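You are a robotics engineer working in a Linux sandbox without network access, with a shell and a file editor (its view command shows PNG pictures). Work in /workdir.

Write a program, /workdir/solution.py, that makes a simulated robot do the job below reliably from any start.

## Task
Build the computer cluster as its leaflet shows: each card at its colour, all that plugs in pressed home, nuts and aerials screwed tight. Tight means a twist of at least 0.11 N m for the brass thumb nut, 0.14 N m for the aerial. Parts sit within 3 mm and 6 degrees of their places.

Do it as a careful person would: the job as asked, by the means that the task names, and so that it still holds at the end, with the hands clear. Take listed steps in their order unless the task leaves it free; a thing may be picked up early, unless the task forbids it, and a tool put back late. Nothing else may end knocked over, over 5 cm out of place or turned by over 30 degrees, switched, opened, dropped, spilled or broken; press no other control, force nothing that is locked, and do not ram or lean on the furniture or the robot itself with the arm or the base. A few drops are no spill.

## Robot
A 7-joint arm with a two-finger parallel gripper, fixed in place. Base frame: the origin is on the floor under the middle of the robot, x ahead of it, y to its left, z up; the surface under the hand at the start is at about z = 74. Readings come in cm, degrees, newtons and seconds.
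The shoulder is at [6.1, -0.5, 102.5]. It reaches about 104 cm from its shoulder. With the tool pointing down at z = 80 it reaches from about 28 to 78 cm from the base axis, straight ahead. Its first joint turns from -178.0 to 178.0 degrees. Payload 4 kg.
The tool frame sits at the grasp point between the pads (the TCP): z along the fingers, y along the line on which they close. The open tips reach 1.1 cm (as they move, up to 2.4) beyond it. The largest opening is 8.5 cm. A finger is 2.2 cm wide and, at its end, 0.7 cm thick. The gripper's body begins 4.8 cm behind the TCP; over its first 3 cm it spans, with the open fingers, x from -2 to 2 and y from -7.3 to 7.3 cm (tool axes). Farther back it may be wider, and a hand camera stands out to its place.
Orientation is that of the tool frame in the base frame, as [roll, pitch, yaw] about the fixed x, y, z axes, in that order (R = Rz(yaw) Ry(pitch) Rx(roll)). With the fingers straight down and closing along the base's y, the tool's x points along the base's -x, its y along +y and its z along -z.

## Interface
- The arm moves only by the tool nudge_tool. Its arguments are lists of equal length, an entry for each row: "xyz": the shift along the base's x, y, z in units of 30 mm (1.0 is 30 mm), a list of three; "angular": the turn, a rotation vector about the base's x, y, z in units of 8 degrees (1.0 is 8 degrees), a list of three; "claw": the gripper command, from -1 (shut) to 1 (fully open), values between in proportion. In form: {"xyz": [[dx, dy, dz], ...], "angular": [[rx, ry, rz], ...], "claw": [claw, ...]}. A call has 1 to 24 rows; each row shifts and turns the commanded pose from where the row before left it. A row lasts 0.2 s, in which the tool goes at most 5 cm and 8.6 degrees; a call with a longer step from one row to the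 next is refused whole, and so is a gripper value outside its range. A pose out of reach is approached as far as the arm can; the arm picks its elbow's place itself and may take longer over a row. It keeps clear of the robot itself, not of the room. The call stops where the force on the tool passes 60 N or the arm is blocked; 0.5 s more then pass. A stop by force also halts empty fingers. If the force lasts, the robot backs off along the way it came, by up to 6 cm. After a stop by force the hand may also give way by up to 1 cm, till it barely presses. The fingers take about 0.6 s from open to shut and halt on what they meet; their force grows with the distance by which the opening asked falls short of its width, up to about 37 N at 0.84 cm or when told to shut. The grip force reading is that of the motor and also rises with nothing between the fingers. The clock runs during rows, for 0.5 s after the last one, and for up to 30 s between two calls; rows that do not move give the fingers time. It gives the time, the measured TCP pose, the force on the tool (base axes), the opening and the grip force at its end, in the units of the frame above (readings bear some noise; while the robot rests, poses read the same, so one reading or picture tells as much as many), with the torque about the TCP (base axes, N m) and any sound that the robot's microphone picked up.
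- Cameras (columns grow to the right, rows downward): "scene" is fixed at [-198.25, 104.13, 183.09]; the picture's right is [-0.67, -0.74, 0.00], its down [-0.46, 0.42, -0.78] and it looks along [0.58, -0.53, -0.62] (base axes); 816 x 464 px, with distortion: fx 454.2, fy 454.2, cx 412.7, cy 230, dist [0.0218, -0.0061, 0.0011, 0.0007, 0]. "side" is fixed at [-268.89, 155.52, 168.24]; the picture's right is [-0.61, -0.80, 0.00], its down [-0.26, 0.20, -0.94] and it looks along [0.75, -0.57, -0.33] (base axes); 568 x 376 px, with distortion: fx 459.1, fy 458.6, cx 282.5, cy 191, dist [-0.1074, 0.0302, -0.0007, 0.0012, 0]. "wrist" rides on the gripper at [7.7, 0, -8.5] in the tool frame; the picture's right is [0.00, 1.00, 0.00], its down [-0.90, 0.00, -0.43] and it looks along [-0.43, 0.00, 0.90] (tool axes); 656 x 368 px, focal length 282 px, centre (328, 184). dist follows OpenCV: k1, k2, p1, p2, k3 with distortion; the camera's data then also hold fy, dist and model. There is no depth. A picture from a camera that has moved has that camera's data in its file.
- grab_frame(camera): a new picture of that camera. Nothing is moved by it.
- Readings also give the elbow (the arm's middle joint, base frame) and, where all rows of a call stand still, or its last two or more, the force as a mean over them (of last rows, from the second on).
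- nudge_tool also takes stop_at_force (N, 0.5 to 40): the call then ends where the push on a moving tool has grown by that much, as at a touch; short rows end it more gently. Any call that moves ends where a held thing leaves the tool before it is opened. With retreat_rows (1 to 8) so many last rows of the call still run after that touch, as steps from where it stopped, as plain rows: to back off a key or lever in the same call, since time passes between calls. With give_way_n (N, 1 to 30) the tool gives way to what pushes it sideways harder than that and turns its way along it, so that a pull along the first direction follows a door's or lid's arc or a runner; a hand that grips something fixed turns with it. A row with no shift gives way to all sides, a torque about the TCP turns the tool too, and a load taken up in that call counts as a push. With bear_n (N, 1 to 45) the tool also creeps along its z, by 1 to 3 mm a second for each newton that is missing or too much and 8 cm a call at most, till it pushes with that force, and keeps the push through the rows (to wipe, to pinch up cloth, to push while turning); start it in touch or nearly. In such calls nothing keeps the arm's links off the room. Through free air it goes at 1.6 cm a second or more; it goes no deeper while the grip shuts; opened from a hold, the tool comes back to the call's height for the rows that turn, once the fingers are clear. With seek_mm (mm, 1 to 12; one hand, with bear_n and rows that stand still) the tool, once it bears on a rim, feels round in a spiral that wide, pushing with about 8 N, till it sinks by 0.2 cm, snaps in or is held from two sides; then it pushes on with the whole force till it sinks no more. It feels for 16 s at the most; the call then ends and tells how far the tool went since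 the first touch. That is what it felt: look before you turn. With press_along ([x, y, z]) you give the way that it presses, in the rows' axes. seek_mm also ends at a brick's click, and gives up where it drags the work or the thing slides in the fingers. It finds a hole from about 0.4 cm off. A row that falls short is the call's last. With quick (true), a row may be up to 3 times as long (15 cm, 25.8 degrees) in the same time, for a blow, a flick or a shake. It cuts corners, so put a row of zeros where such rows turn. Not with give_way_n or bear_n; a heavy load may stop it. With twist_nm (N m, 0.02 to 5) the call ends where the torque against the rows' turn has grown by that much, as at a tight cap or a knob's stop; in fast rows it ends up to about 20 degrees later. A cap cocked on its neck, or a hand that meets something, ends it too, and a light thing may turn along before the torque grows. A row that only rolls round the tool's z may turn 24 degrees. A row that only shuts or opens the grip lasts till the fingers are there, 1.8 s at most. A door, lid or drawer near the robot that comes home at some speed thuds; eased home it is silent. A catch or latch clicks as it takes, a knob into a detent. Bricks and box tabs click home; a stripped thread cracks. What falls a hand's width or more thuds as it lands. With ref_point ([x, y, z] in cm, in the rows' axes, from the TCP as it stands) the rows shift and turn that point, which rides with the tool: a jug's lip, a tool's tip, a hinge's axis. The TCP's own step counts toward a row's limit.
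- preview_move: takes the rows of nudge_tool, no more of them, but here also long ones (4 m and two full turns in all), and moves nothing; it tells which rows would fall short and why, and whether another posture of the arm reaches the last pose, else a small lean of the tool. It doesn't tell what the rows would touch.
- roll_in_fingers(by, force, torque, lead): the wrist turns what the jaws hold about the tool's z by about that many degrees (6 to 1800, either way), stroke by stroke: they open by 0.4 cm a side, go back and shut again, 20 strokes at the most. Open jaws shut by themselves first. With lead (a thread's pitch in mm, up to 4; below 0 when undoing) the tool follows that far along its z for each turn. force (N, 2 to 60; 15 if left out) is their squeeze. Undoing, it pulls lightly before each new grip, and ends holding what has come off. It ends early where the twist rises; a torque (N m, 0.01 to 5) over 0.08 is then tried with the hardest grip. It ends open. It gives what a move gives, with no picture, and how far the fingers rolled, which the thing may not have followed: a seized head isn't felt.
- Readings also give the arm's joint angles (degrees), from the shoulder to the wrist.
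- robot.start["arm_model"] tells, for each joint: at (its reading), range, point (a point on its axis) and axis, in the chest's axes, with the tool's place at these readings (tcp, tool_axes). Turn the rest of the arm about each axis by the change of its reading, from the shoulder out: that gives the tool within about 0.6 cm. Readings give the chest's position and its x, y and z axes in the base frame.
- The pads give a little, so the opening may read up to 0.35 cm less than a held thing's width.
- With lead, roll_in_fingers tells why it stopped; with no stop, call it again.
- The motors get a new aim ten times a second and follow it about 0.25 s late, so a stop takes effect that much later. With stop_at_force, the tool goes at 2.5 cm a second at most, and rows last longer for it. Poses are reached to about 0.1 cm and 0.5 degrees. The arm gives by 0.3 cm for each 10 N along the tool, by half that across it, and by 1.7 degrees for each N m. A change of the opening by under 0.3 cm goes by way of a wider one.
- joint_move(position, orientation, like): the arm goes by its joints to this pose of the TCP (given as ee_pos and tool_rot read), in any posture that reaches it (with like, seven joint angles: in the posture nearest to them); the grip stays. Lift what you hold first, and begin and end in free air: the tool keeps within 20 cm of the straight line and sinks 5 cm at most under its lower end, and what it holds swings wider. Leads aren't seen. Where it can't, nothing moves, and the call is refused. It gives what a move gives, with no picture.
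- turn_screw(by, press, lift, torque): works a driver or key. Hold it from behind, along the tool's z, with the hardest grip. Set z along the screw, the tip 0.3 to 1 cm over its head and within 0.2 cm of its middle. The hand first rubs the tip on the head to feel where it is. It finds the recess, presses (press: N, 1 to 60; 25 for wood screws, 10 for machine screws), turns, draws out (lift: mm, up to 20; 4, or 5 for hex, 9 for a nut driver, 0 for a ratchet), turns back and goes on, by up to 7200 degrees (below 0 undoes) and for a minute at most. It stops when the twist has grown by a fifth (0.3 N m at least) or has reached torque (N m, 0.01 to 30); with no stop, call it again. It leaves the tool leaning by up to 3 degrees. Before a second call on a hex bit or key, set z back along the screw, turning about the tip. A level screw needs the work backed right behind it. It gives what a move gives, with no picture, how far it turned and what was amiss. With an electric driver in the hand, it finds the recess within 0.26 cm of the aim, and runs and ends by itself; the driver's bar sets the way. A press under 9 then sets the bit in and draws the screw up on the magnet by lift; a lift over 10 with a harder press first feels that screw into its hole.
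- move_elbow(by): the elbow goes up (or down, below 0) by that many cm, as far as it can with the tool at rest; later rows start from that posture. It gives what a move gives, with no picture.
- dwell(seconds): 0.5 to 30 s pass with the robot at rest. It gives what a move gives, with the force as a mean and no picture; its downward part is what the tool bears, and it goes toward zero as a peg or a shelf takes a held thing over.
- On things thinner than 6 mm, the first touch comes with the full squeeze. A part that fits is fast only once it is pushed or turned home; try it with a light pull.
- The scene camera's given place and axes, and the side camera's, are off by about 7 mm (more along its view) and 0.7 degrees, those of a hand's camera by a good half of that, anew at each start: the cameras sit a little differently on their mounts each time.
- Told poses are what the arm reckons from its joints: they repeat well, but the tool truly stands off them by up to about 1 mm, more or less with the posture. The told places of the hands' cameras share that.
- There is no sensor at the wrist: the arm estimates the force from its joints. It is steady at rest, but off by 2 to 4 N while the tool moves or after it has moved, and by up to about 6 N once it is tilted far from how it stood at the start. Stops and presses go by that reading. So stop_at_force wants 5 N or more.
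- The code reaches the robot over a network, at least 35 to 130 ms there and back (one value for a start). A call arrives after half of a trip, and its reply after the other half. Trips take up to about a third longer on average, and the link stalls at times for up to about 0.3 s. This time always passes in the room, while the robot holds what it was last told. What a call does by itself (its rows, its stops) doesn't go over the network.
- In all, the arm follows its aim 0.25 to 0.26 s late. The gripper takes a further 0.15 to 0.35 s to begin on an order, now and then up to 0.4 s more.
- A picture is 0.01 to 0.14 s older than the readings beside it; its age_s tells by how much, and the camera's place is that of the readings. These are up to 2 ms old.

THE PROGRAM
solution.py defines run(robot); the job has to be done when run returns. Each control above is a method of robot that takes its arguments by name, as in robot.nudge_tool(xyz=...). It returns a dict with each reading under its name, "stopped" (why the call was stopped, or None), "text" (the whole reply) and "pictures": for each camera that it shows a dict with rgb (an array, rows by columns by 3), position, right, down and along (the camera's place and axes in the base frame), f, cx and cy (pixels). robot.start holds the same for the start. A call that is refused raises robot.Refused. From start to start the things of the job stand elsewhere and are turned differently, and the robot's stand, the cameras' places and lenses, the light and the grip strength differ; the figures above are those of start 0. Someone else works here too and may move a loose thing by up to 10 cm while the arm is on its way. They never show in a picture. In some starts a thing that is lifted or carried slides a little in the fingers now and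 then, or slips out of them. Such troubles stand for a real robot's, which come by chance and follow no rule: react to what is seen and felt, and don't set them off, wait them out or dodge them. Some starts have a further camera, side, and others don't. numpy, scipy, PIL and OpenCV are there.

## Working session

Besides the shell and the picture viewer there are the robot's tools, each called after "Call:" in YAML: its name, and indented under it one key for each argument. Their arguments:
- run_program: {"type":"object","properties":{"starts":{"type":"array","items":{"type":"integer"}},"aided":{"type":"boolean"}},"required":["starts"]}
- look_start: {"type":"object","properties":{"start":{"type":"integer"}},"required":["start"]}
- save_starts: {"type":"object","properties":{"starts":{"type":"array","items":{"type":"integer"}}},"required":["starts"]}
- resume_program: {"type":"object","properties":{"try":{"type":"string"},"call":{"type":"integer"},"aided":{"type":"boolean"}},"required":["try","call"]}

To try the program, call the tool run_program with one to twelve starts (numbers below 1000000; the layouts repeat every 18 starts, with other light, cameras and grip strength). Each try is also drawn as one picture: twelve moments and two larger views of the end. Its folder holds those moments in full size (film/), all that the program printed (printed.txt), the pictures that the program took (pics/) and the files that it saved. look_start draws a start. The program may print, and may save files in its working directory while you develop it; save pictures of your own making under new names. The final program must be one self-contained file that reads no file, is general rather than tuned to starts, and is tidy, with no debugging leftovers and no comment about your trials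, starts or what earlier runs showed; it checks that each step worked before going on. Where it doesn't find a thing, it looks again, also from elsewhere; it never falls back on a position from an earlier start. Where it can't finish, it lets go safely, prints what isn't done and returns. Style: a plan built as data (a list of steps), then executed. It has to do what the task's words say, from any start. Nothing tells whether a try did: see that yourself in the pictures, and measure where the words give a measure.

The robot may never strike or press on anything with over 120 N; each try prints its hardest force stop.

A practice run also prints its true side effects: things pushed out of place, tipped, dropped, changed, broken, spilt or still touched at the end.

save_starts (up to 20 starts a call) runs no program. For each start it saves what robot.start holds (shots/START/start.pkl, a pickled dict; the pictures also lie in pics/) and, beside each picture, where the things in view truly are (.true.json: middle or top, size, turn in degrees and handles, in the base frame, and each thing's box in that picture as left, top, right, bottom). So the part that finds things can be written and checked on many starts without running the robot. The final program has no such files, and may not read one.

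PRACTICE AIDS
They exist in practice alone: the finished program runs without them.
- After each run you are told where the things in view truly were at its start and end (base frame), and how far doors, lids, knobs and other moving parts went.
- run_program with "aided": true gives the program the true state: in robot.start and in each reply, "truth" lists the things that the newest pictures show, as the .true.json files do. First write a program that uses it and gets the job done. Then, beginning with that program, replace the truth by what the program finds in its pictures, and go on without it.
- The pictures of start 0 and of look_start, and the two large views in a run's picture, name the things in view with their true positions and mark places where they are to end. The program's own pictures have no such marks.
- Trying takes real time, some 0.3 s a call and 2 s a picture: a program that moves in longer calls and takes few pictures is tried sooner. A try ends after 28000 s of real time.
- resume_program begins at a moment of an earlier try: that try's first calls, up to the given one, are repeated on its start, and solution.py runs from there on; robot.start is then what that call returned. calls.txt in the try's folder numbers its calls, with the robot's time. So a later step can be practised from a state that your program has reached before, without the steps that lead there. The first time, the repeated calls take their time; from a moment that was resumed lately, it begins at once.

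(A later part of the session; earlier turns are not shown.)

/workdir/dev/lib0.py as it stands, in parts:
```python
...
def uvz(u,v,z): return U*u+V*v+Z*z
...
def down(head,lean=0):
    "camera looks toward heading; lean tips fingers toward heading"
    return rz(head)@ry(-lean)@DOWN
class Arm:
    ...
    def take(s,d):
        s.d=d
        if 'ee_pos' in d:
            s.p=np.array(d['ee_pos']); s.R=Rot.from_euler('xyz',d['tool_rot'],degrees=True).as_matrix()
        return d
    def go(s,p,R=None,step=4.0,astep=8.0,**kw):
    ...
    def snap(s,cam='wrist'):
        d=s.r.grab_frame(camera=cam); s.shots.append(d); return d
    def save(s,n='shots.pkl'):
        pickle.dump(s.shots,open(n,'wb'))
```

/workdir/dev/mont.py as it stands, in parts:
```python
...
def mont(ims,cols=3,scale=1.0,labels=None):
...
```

Call:
run_program:
  starts: [11]
  aided: true

```text
start 11: the program ran to its end; ended at 45 s after 45 calls; force stops 0; side effects: none; picture: runs/003_start11/film.png
truly, at the start (base frame, cm): cluster chassis middle [34.6, 40.3, 79.6], turned -45.0 degrees; dust filter middle [61.4, 25.6, 77.9], turned -45.0 degrees; cluster fan middle [41.2, 54.2, 77.0], turned -87.0 degrees; locking bar middle [6.0, 61.8, 74.4], turned 115.0 degrees; red computer card middle [21.9, 62.2, 78.6], turned -45.0 degrees; boot stick middle [3.1, 53.5, 76.2], turned -45.0 degrees; yellow computer card middle [16.8, 67.3, 78.6], turned -45.0 degrees; boot stick middle [5.5, 51.1, 76.2], turned -45.0 degrees; green computer card middle [24.5, 59.7, 78.6], turned -45.0 degrees; boot stick middle [7.9, 48.6, 76.2], turned -45.0 degrees; blue computer card middle [19.4, 64.8, 78.6], turned -45.0 degrees; boot stick middle [10.3, 46.2, 76.2], turned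 -45.0 degrees; storage drive middle [55.7, 31.3, 78.3], turned -45.0 degrees; storage drive middle [58.5, 28.4, 78.3], turned -45.0 degrees; power module middle [49.0, 46.4, 75.7], turned -67.0 degrees; radio module middle [34.7, 8.7, 75.3], turned -111.0 degrees
truly, at the end (base frame, cm): cluster chassis middle [34.6, 40.3, 79.6], turned -45.0 degrees; dust filter middle [61.4, 25.6, 77.9], turned -45.0 degrees; cluster fan middle [41.2, 54.2, 77.0], turned -87.0 degrees; locking bar middle [6.0, 61.8, 74.4], turned 115.0 degrees; red computer card middle [21.9, 62.2, 78.6], turned -45.0 degrees; boot stick middle [3.1, 53.5, 76.2], turned -45.0 degrees; yellow computer card middle [16.8, 67.3, 78.6], turned -45.0 degrees; boot stick middle [5.5, 51.1, 76.2], turned -45.0 degrees; green computer card middle [24.5, 59.7, 78.6], turned -45.0 degrees; boot stick middle [7.9, 48.6, 76.2], turned -45.0 degrees; blue computer card middle [19.4, 64.8, 78.6], turned -45.0 degrees; boot stick middle [10.3, 46.2, 76.2], turned -45.0 degrees; storage drive middle [55.7, 31.3, 78.3], turned -45.0 degrees; storage drive middle [58.5, 28.4, 78.3], turned -45.0 degrees; power module middle [49.0, 46.4, 75.7], turned -67.0 degrees; aerial middle [53.7, 18.4, 78.9], turned -45.0 degrees
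] []
go [57.28 26.16 92.  ] err [-0.19  0.18  0.07] [0.07 0.07 0.2 ] None [5.9, 49.8, -46.9, 67.4, 34.9, 76.5, 175.4] []
go [57.28 26.16 87.  ] err [-0.08  0.08  0.1 ] [0.07 0.07 0.1 ] None [5.7, 52.8, -45.4, 71.5, 37.0, 70.2, 173.6] []
go [53.74 16.97 87.  ] err [-0.09  0.11  0.16] [ 0.28 -0.14  0.2 ] None [-10.6, 49.1, -55.4, 87.9, 42.8, 65.9, 171.7] []
{'name': 'cluster chassis', 'centre': [34.6, 40.3, 79.6], 'size': [30.4, 18.4, 11.2], 'yaw': -45.0, 'tilt': 0, 'foot_top_z': [74.0, 85.2]}
{'name': 'dust filter', 'centre': [61.4, 25.6, 77.9], 'size': [0.8, 6.0, 7.0], 'yaw': -45.0, 'tilt': 0, 'foot_top_z': [74.4, 81.4]}
{'name': 'cluster fan', 'centre': [41.2, 54.2, 77.0], 'size': [2.0, 6.0, 6.0], 'yaw': -87.0, 'tilt': 0, 'foot_top_z': [74.0, 80.0]}
{'name': 'locking bar', 'centre': [6.0, 61.8, 74.4], 'size': [17.4, 1.5, 0.8], 'yaw': 115.0, 'tilt': 0, 'foot_top_z': [74.0, 74.8]}
{'name': 'red computer card', 'centre': [21.9, 62.2, 78.6], 'size': [1.7, 6.4, 8.3], 'yaw': -45.0, 'tilt': 3, 'foot_top_z': [74.4, 82.8]}
{'name': 'boot stick', 'centre': [3.1, 53.5, 76.2], 'size': [0.8, 1.6, 3.4], 'yaw': -45.0, 'tilt': 0, 'foot_top_z': [74.5, 77.9]}
{'name': 'yellow computer card', 'centre': [16.8, 67.3, 78.6], 'size': [1.7, 6.4, 8.3], 'yaw': -45.0, 'tilt': 3, 'foot_top_z': [74.4, 82.8]}
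{'name': 'boot stick', 'centre': [5.5, 51.1, 76.2], 'size': [0.8, 1.6, 3.4], 'yaw': -45.0, 'tilt': 0, 'foot_top_z': [74.5, 77.9]}
{'name': 'green computer card', 'centre': [24.5, 59.7, 78.6], 'size': [1.7, 6.4, 8.3], 'yaw': -45.0, 'tilt': 3, 'foot_top_z': [74.4, 82.8]}
{'name': 'boot stick', 'centre': [7.9, 48.6, 76.2], 'size': [0.8, 1.6, 3.4], 'yaw': -45.0, 'tilt': 0, 'foot_top_z': [74.5, 77.9]}
{'name': 'blue computer card', 'centre': [19.4, 64.8, 78.6], 'size': [1.7, 6.4, 8.3], 'yaw': -45.0, 'tilt': 3, 'foot_top_z': [74.4, 82.8]}
{'name': 'boot stick', 'centre': [10.3, 46.2, 76.2], 'size': [0.8, 1.6, 3.4], 'yaw': -45.0, 'tilt': 0, 'foot_top_z': [74.5, 77.9]}
{'name': 'storage drive', 'centre': [55.7, 31.3, 78.3], 'size': [0.8, 5.4, 7.8], 'yaw': -45.0, 'tilt': 0, 'foot_top_z': [74.4, 82.2]}
{'name': 'storage drive', 'centre': [58.5, 28.4, 78.3], 'size': [0.8, 5.4, 7.8], 'yaw': -45.0, 'tilt': 0, 'foot_top_z': [74.4, 82.2]}
{'name': 'power module', 'centre': [49.0, 46.4, 75.7], 'size': [5.2, 2.6, 3.4], 'yaw': -67.0, 'tilt': 0, 'foot_top_z': [74.0, 77.3]}
{'name': 'aerial', 'centre': [53.7, 18.4, 78.9], 'size': [1.3, 1.3, 9.0], 'yaw': -45.0, 'tilt': 0, 'foot_top_z': [74.4, 83.4]}
```

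```bash
cd /workdir; python3 -c "
import sys,glob,cv2; sys.path.insert(0,'dev'); from mont import mont
fs=sorted(glob.glob('runs/003_start11/pics/*wrist.png'))
ims=[cv2.imread(f)[::-1,::-1] for f in fs]
cv2.imwrite('v/a.png',mont(ims[8:11]+ims[5:8]+ims[2:5],3))
cv2.imwrite('v/b.png',mont(ims[11:17],2,1.5))
cv2.imwrite('v/c.png',mont(ims[17:],2,1.5))
"
```

```text
(no output)
```

View /workdir/v/a.png

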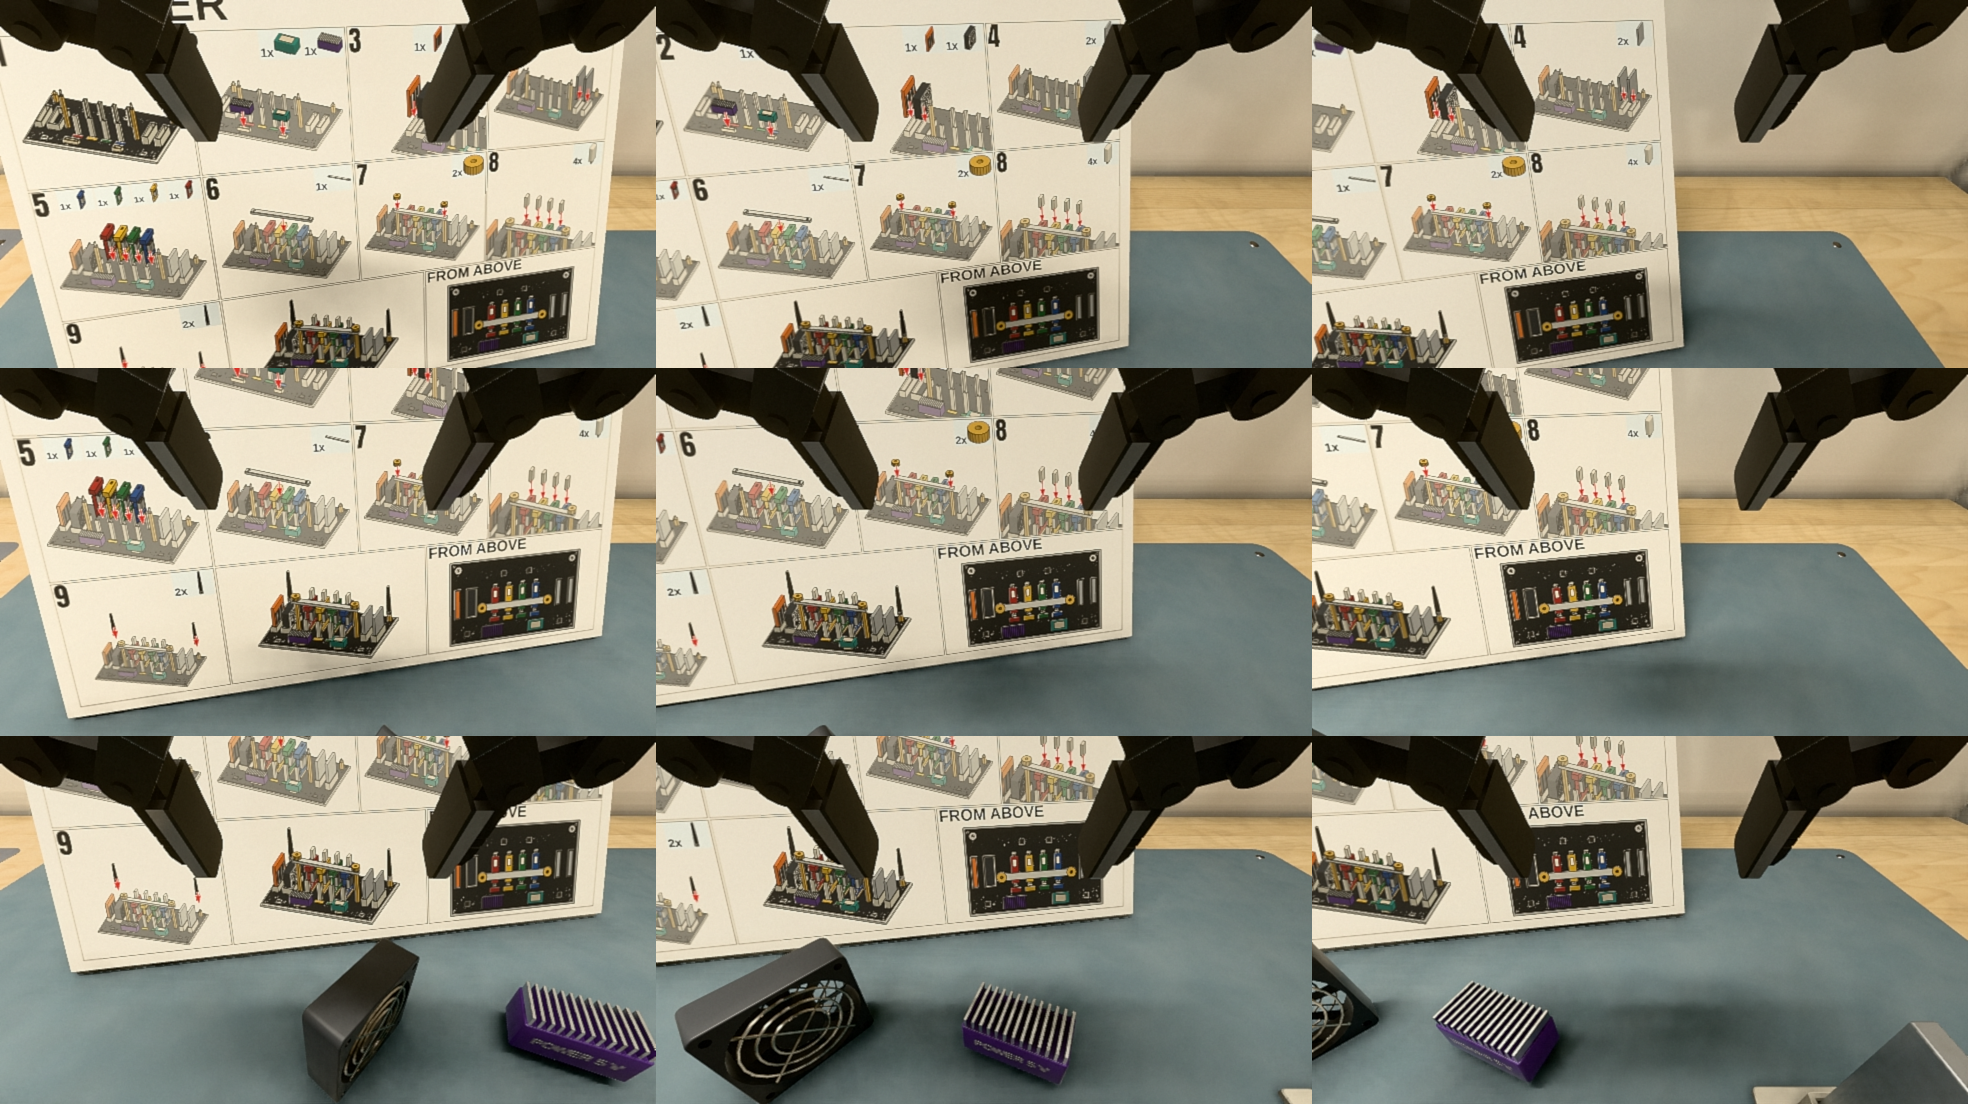

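View /workdir/v/b.png

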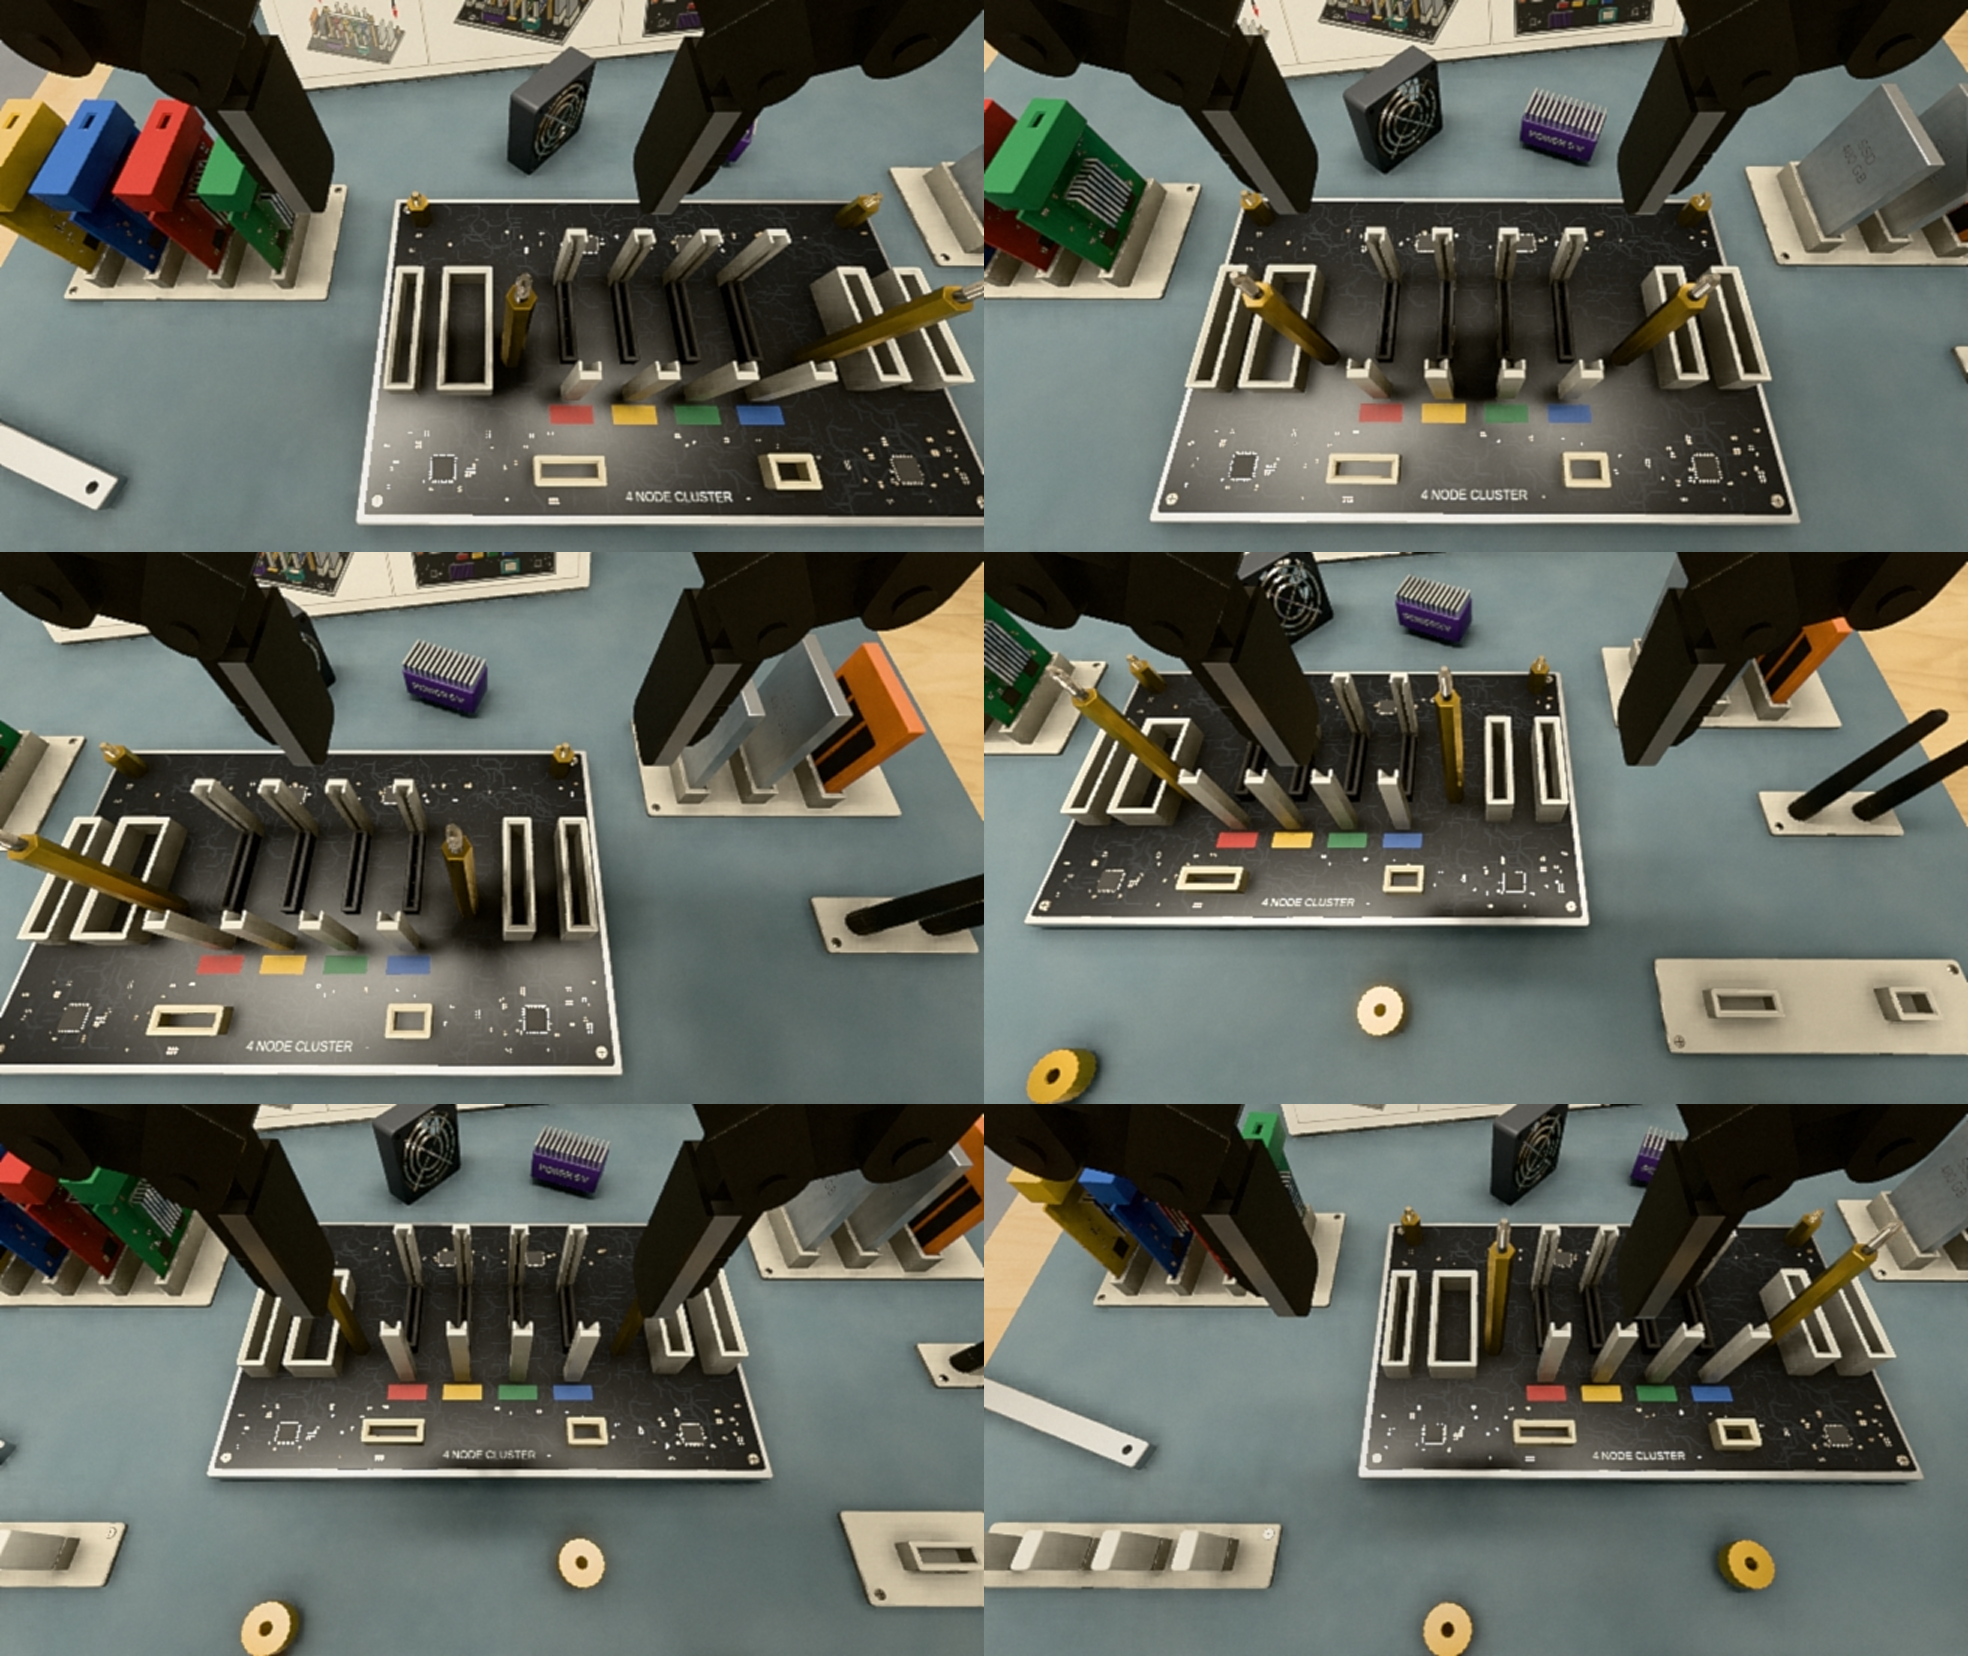

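View /workdir/v/c.png

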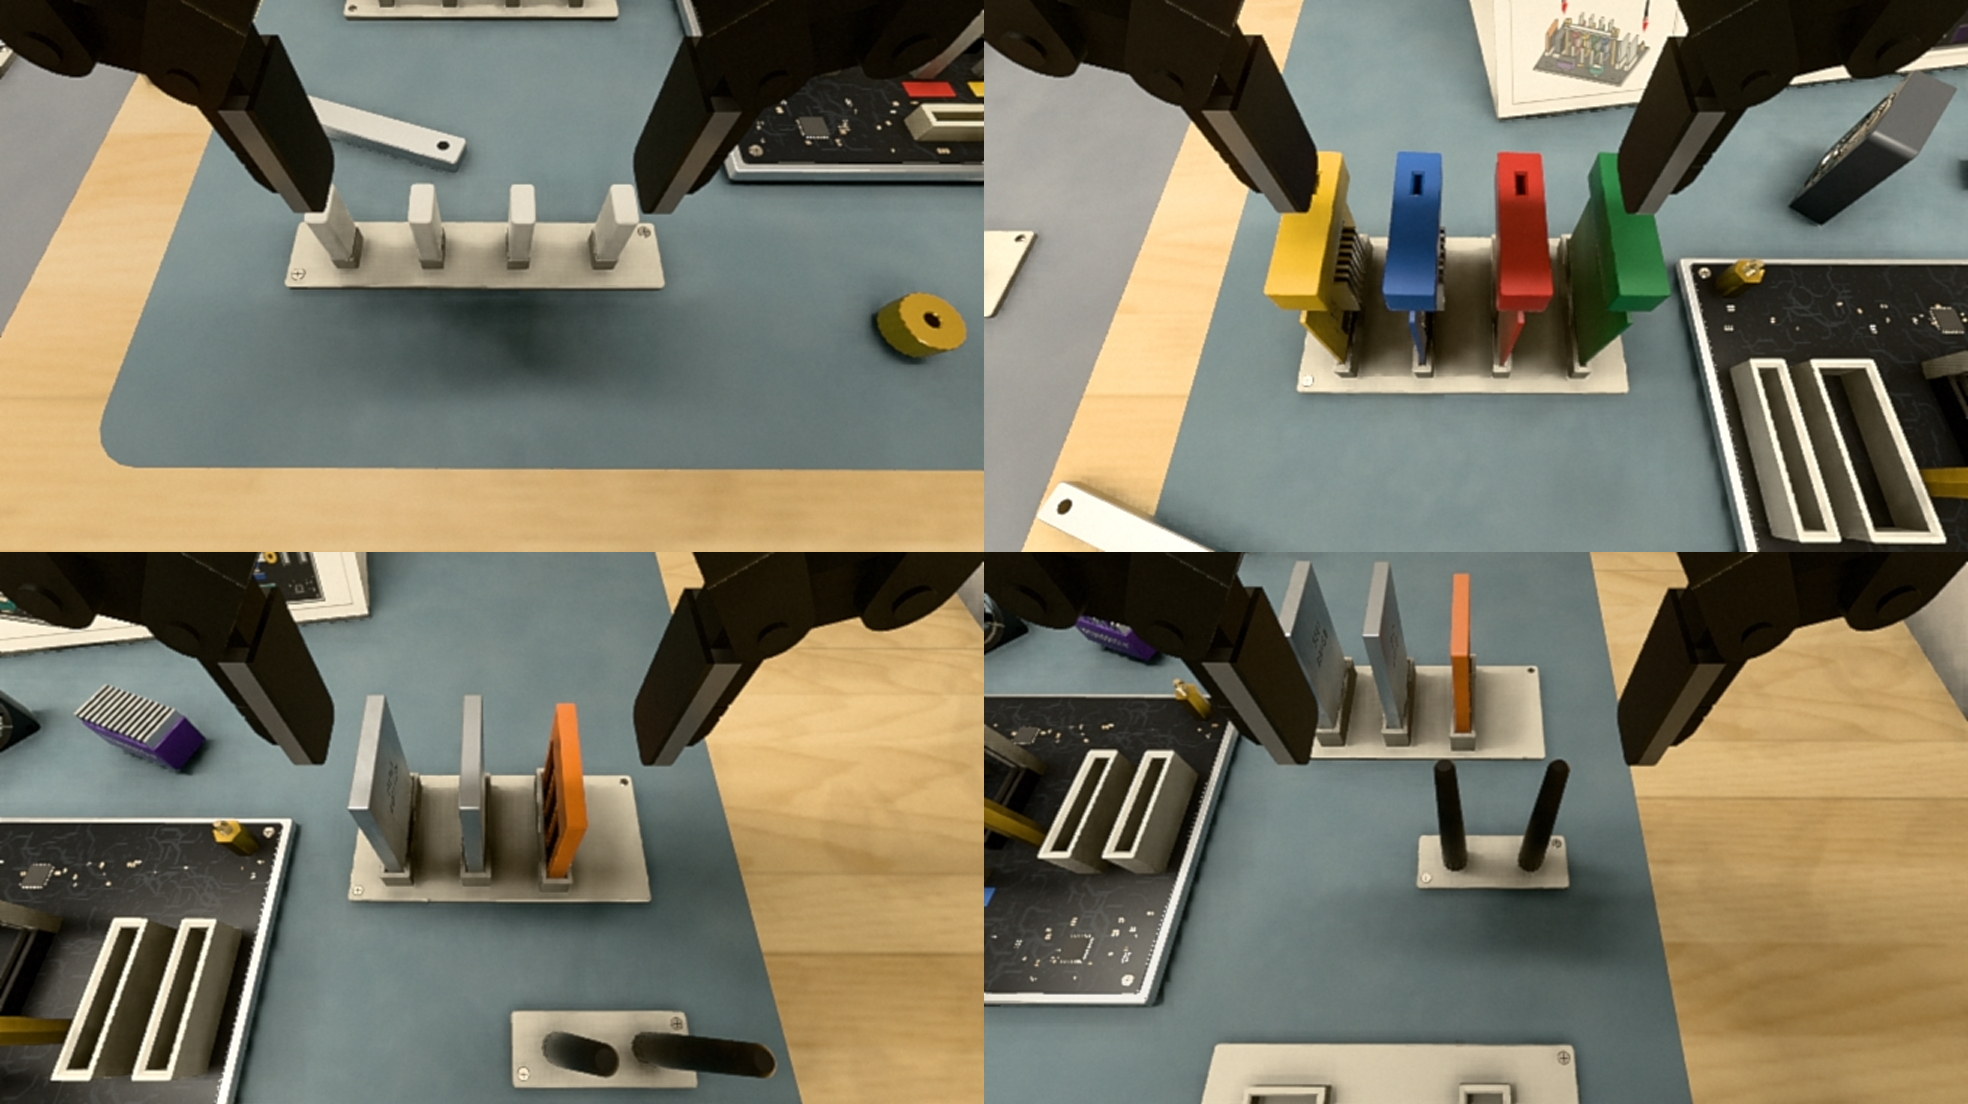

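```bash
cd /workdir
cat dev/lib0.py > solution.py; cat >> solution.py <<'EOF'
import io,contextlib
def run(robot):
    t0=time.time()
    a=Arm(robot)
    u0,v0=-4.0,53.0
    def view(tu,tv,tz,h,dist,lean=0,off=0):
        R=down(h,lean); al=R@np.array([-0.43+off,0,0.9]); al/=np.linalg.norm(al)
        c=uvz(tu,tv,tz)-al*dist; p=c-R@np.array([7.7,0,-8.5])
        with contextlib.redirect_stdout(io.StringIO()):
            if np.linalg.norm(p-a.cp)>3 and min(p[2],a.cp[2])<88.5:
                a.go([*a.cp[:2],max(90,a.cp[2])]); a.go([*p[:2],max(90,p[2])],R)
            a.go(p,R)
        d=a.snap(); d['read']={k:v for k,v in a.d.items() if k not in('pictures','truth')}
        if np.abs(a.p-p).max()>0.25 or a.d['stopped']: print(len(a.shots),np.round(p,1),np.round(a.p-p,2),a.d['stopped'],a.d['joint angles'])
    view(u0,v0,75,0,35)
    for h in (-45,-90,-135,-180,-225):
        view(u0,v0,75,h,26,0,0.2)
    for du in (-10,0,10):
        view(u0+du,v0,75,-225,23.5,0,0.3)
    for du in (10,0,-10):
        view(u0+du,v0,75,-135,23.5,0,0.3)
        view(u0+du,v0,77,-135,28,25,0.2)
    for du in (-10,0,10):
        view(u0+du,v0,75,-45,23.5,0,0.3)
        view(u0+du,v0,77,-45,28,25,0.2)
    # cards
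    for h,l in ((-45,0),(-45,20),(-135,0),(-135,20),(-225,0),(-225,20)):
        view(-30.3,59.5,79,h,17+l*.25,l,0.25)
    # sticks
    for h,l in ((-225,0),(-225,15),(-135,0),(-45,0)):
        view(-30.5,40,76,h,16+l*.25,l,0.25)
    # drives
    for h,l in ((-135,0),(-135,10),(-45,0),(-45,20)):
        view(21.3,61.5,78,h,21+l*.25,l,0.25)
    for h,l in ((-45,0),(-45,25),(-135,0),(-225,0),(-225,25)):
        view(27,51,78,h,19+l*.25,l,0.25)
    # radio
    for h,l in ((-225,0),(-225,25),(-135,0),(-135,25),(-45,0),(-45,25)):
        view(18.4,30.7,75.3,h,15,l,0.25)
    a.save(); print('real',time.time()-t0,a.d['time_s'])
    a.go(uvz(0,50,95),down(-135))
    rng=np.random.default_rng(0)
    for k in range(10):
        d=rng.normal(size=3)*(0.03 if k<5 else 0.1); p=a.p.copy()
        a.take(robot.nudge_tool(xyz=[list(d/3)],angular=[[0,0,0]],claw=[1])); print(np.round(d,2),np.round(a.p-p,2),a.d['tool_rot'],a.d['contact_force'],a.d['time_s'])
    for k in range(3):
        a.take(robot.nudge_tool(xyz=[[0,0,0]],angular=[[0,0,0]],claw=[1])); print(a.p)
    a.shots=[]
    a.go(uvz(-8,36,85),down(-135))
    for c in (1,0.5,0,-0.5,-0.8,-1):
        a.take(robot.nudge_tool(xyz=[[0,0,0]],angular=[[0,0,0]],claw=[c])); print(c,a.d['grip_width'],a.d['grip_force'],a.d['time_s']); d=a.snap(); d['read']={k:v for k,v in a.d.items() if k not in('pictures','truth')}
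    a.save('fingers.pkl')
    print('real',time.time()-t0,a.d['time_s'])
EOF
```

```text
(no output)
```

Call:
run_program:
  starts: [11]
  aided: true

```text
start 11: the program ran to its end; ended at 167 s after 163 calls; force stops 0; side effects: none; picture: runs/004_start11/film.png
truly, at the start (base frame, cm): cluster chassis middle [34.6, 40.3, 79.6], turned -45.0 degrees; dust filter middle [61.4, 25.6, 77.9], turned -45.0 degrees; cluster fan middle [41.2, 54.2, 77.0], turned -87.0 degrees; locking bar middle [6.0, 61.8, 74.4], turned 115.0 degrees; red computer card middle [21.9, 62.2, 78.6], turned -45.0 degrees; boot stick middle [3.1, 53.5, 76.2], turned -45.0 degrees; yellow computer card middle [16.8, 67.3, 78.6], turned -45.0 degrees; boot stick middle [5.5, 51.1, 76.2], turned -45.0 degrees; green computer card middle [24.5, 59.7, 78.6], turned -45.0 degrees; boot stick middle [7.9, 48.6, 76.2], turned -45.0 degrees; blue computer card middle [19.4, 64.8, 78.6], turned -45.0 degrees; boot stick middle [10.3, 46.2, 76.2], turned -45.0 degrees; storage drive middle [55.7, 31.3, 78.3], turned -45.0 degrees; storage drive middle [58.5, 28.4, 78.3], turned -45.0 degrees; power module middle [49.0, 46.4, 75.7], turned -67.0 degrees; radio module middle [34.7, 8.7, 75.3], turned -111.0 degrees
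truly, at the end (base frame, cm): cluster chassis middle [34.6, 40.3, 79.6], turned -45.0 degrees; dust filter middle [61.4, 25.6, 77.9], turned -45.0 degrees; cluster fan middle [41.2, 54.2, 77.0], turned -87.0 degrees; locking bar middle [6.0, 61.8, 74.4], turned 115.0 degrees; red computer card middle [21.9, 62.2, 78.6], turned -45.0 degrees; boot stick middle [3.1, 53.5, 76.2], turned -45.0 degrees; yellow computer card middle [16.8, 67.3, 78.6], turned -45.0 degrees; boot stick middle [5.5, 51.1, 76.2], turned -45.0 degrees; green computer card middle [24.5, 59.7, 78.6], turned -45.0 degrees; boot stick middle [7.9, 48.6, 76.2], turned -45.0 degrees; blue computer card middle [19.4, 64.8, 78.6], turned -45.0 degrees; boot stick middle [10.3, 46.2, 76.2], turned -45.0 degrees; storage drive middle [55.7, 31.3, 78.3], turned -45.0 degrees; storage drive middle [58.5, 28.4, 78.3], turned -45.0 degrees; power module middle [49.0, 46.4, 75.7], turned -67.0 degrees; brass thumb nut middle [16.1, 36.0, 74.6], turned 163.0 degrees
[-1.42 -1.44 -0.92] None [22.0, 44.9, -12.8, 63.9, 10.0, 75.5, 10.8]
34 [61.1 25.9 90.1] [-1.46 -1.39 -0.87] None [5.6, 52.4, -36.3, 62.2, 22.2, 74.7, 98.2]
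35 [56.2 30.8 94.9] [-1.49 -1.38 -0.78] None [23.5, 41.9, -28.5, 71.4, 33.4, 73.6, 78.8]
36 [58.  14.2 88.1] [-1.5  -1.33 -0.89] None [-8.6, 46.0, -36.2, 80.2, 21.3, 64.9, 105.9]
37 [52.1 20.1 93.9] [-1.45 -1.34 -0.81] None [15.5, 30.7, -27.8, 94.9, 37.0, 61.6, 75.9]
38 [52.3 14.2 88.1] [-1.51 -1.33 -0.8 ] None [3.4, 30.1, -14.6, 103.0, 6.1, 42.2, 24.8]
39 [52.3 19.8 88.1] [-1.51 -1.28 -0.81] None [35.8, 33.1, 14.4, 96.4, -2.0, 49.1, -67.4]
40 [58.3 13.9 93.9] [-1.53 -1.35 -0.83] None [8.7, 42.2, 6.4, 68.6, -18.1, 82.0, -44.0]
41 [31.4 12.1 81.5] [-1.48 -1.38 -0.87] None [41.0, 22.2, 12.0, 141.0, 7.4, 15.6, -82.2]
42 [33.5  9.9 82.9] [-1.5  -1.34 -0.88] None [4.5, 27.5, 2.4, 127.0, -22.6, 40.7, -28.0]
43 [31.4  5.3 81.5] [-1.39 -1.29 -0.8 ] None [-47.2, 56.5, -85.9, 145.0, 77.5, 56.4, -49.6]
44 [33.5  7.5 82.9] [-1.57 -1.3  -0.87] None [-23.5, 57.0, -74.1, 120.9, 53.8, 75.6, -37.0]
45 [38.1  5.3 81.5] [-1.52 -1.26 -0.86] None [-43.1, 84.1, -101.7, 125.1, 73.1, 91.9, 51.1]
46 [35.9  7.5 82.9] [-1.47 -1.32 -0.9 ] None [-18.8, 65.3, -90.2, 138.9, 78.5, 89.5, 16.8]
real 124.50694584846497 144.8
go [35.36 35.36 95.  ] err [-1.52 -1.34 -0.76] [ 4.45 -4.75 -0.21] None [4.4, 48.8, -85.2, 101.8, 55.5, 75.2, -56.8] []
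[ 0.   -0.    0.02] [0.   0.01 0.  ] [179.9, -6.5, 45.0] [-0.3, 0.5, 0.2] 148.7
[ 0.   -0.02  0.01] [ 0.   -0.01  0.  ] [179.9, -6.5, 45.0] [-0.3, 0.2, 0.0] 149.4
[ 0.04  0.03 -0.02] [0. 0. 0.] [179.9, -6.5, 45.0] [-0.4, 0.4, 0.1] 150.2
[-0.04 -0.02  0.  ] [0. 0. 0.] [179.9, -6.5, 45.0] [-0.7, 0.2, 0.2] 151.0
[-0.07 -0.01 -0.04] [0. 0. 0.] [179.9, -6.5, 45.0] [-0.5, 0.1, 0.1] 151.8
[-0.07 -0.05 -0.03] [-0.15 -0.06 -0.01] [179.8, -6.6, 45.0] [-1.4, 0.3, -0.7] 152.5
[ 0.04  0.1  -0.01] [ 0.05  0.07 -0.09] [179.8, -6.5, 45.0] [0.1, 0.5, 0.7] 153.3
[ 0.14 -0.07  0.04] [0.12 0.   0.05] [179.8, -6.6, 45.0] [0.0, 0.5, 0.1] 154.1
[ 0.09  0.01 -0.07] [ 0.12 -0.07 -0.02] [179.9, -6.5, 45.0] [-1.6, 1.4, -0.5] 154.9
[-0.09 -0.05  0.02] [-0.13 -0.03 -0.02] [179.8, -6.6, 45.0] [1.2, 0.8, 0.1] 155.6
[33.86 33.94 94.13]
[33.86 33.94 94.13]
[33.86 33.94 94.13]
go [19.8  31.11 85.  ] err [-1.51 -1.51 -0.86] [ 4.53 -4.95 -0.02] None [19.6, 44.8, -76.9, 130.5, 65.8, 54.9, -93.8] []
1 8.53 0.2 160.3
0.5 6.4 0.0 161.6
0 4.21 0.1 163.1
-0.5 2.13 0.1 164.3
-0.8 0.84 0.2 165.6
-1 0.0 28.1 166.8
real 143.660982131958 166.8
```

```bash
cd /workdir; head -5 runs/004_start11/printed.txt; python3 -c "
import sys,glob,cv2,pickle; sys.path.insert(0,'dev'); from mont import mont
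S=pickle.load(open('runs/004_start11/shots.pkl','rb'))+pickle.load(open('runs/004_start11/fingers.pkl','rb'))
ims=[s['pictures']['wrist']['rgb'][::-1,::-1,::-1] for s in S]
cv2.imwrite('v/a.png',mont(ims,6,0.5,list(range(len(ims)))))
"
```

```text
15 [32.7 52.5 94.2] [-0.51 -0.54 -0.33] None [59.3, 66.5, -5.7, 18.3, -1.8, 117.6, -18.1]
16 [30.6 44.3 89.8] [-0.55 -0.63 -0.32] None [42.0, 37.2, -29.4, 88.7, 18.5, 58.4, 59.2]
17 [22.5 52.5 94.2] [-0.5  -0.61 -0.37] None [74.4, 48.6, -19.5, 58.8, 30.6, 92.0, 41.7]
18 [37.7 37.2 89.8] [-0.59 -0.61 -0.27] None [29.4, 35.4, -29.7, 92.1, 17.6, 57.0, 70.9]
19 [29.6 45.4 94.2] [-0.44 -0.63 -0.36] None [63.9, 41.0, -20.1, 74.3, 32.0, 82.9, 45.2]
```

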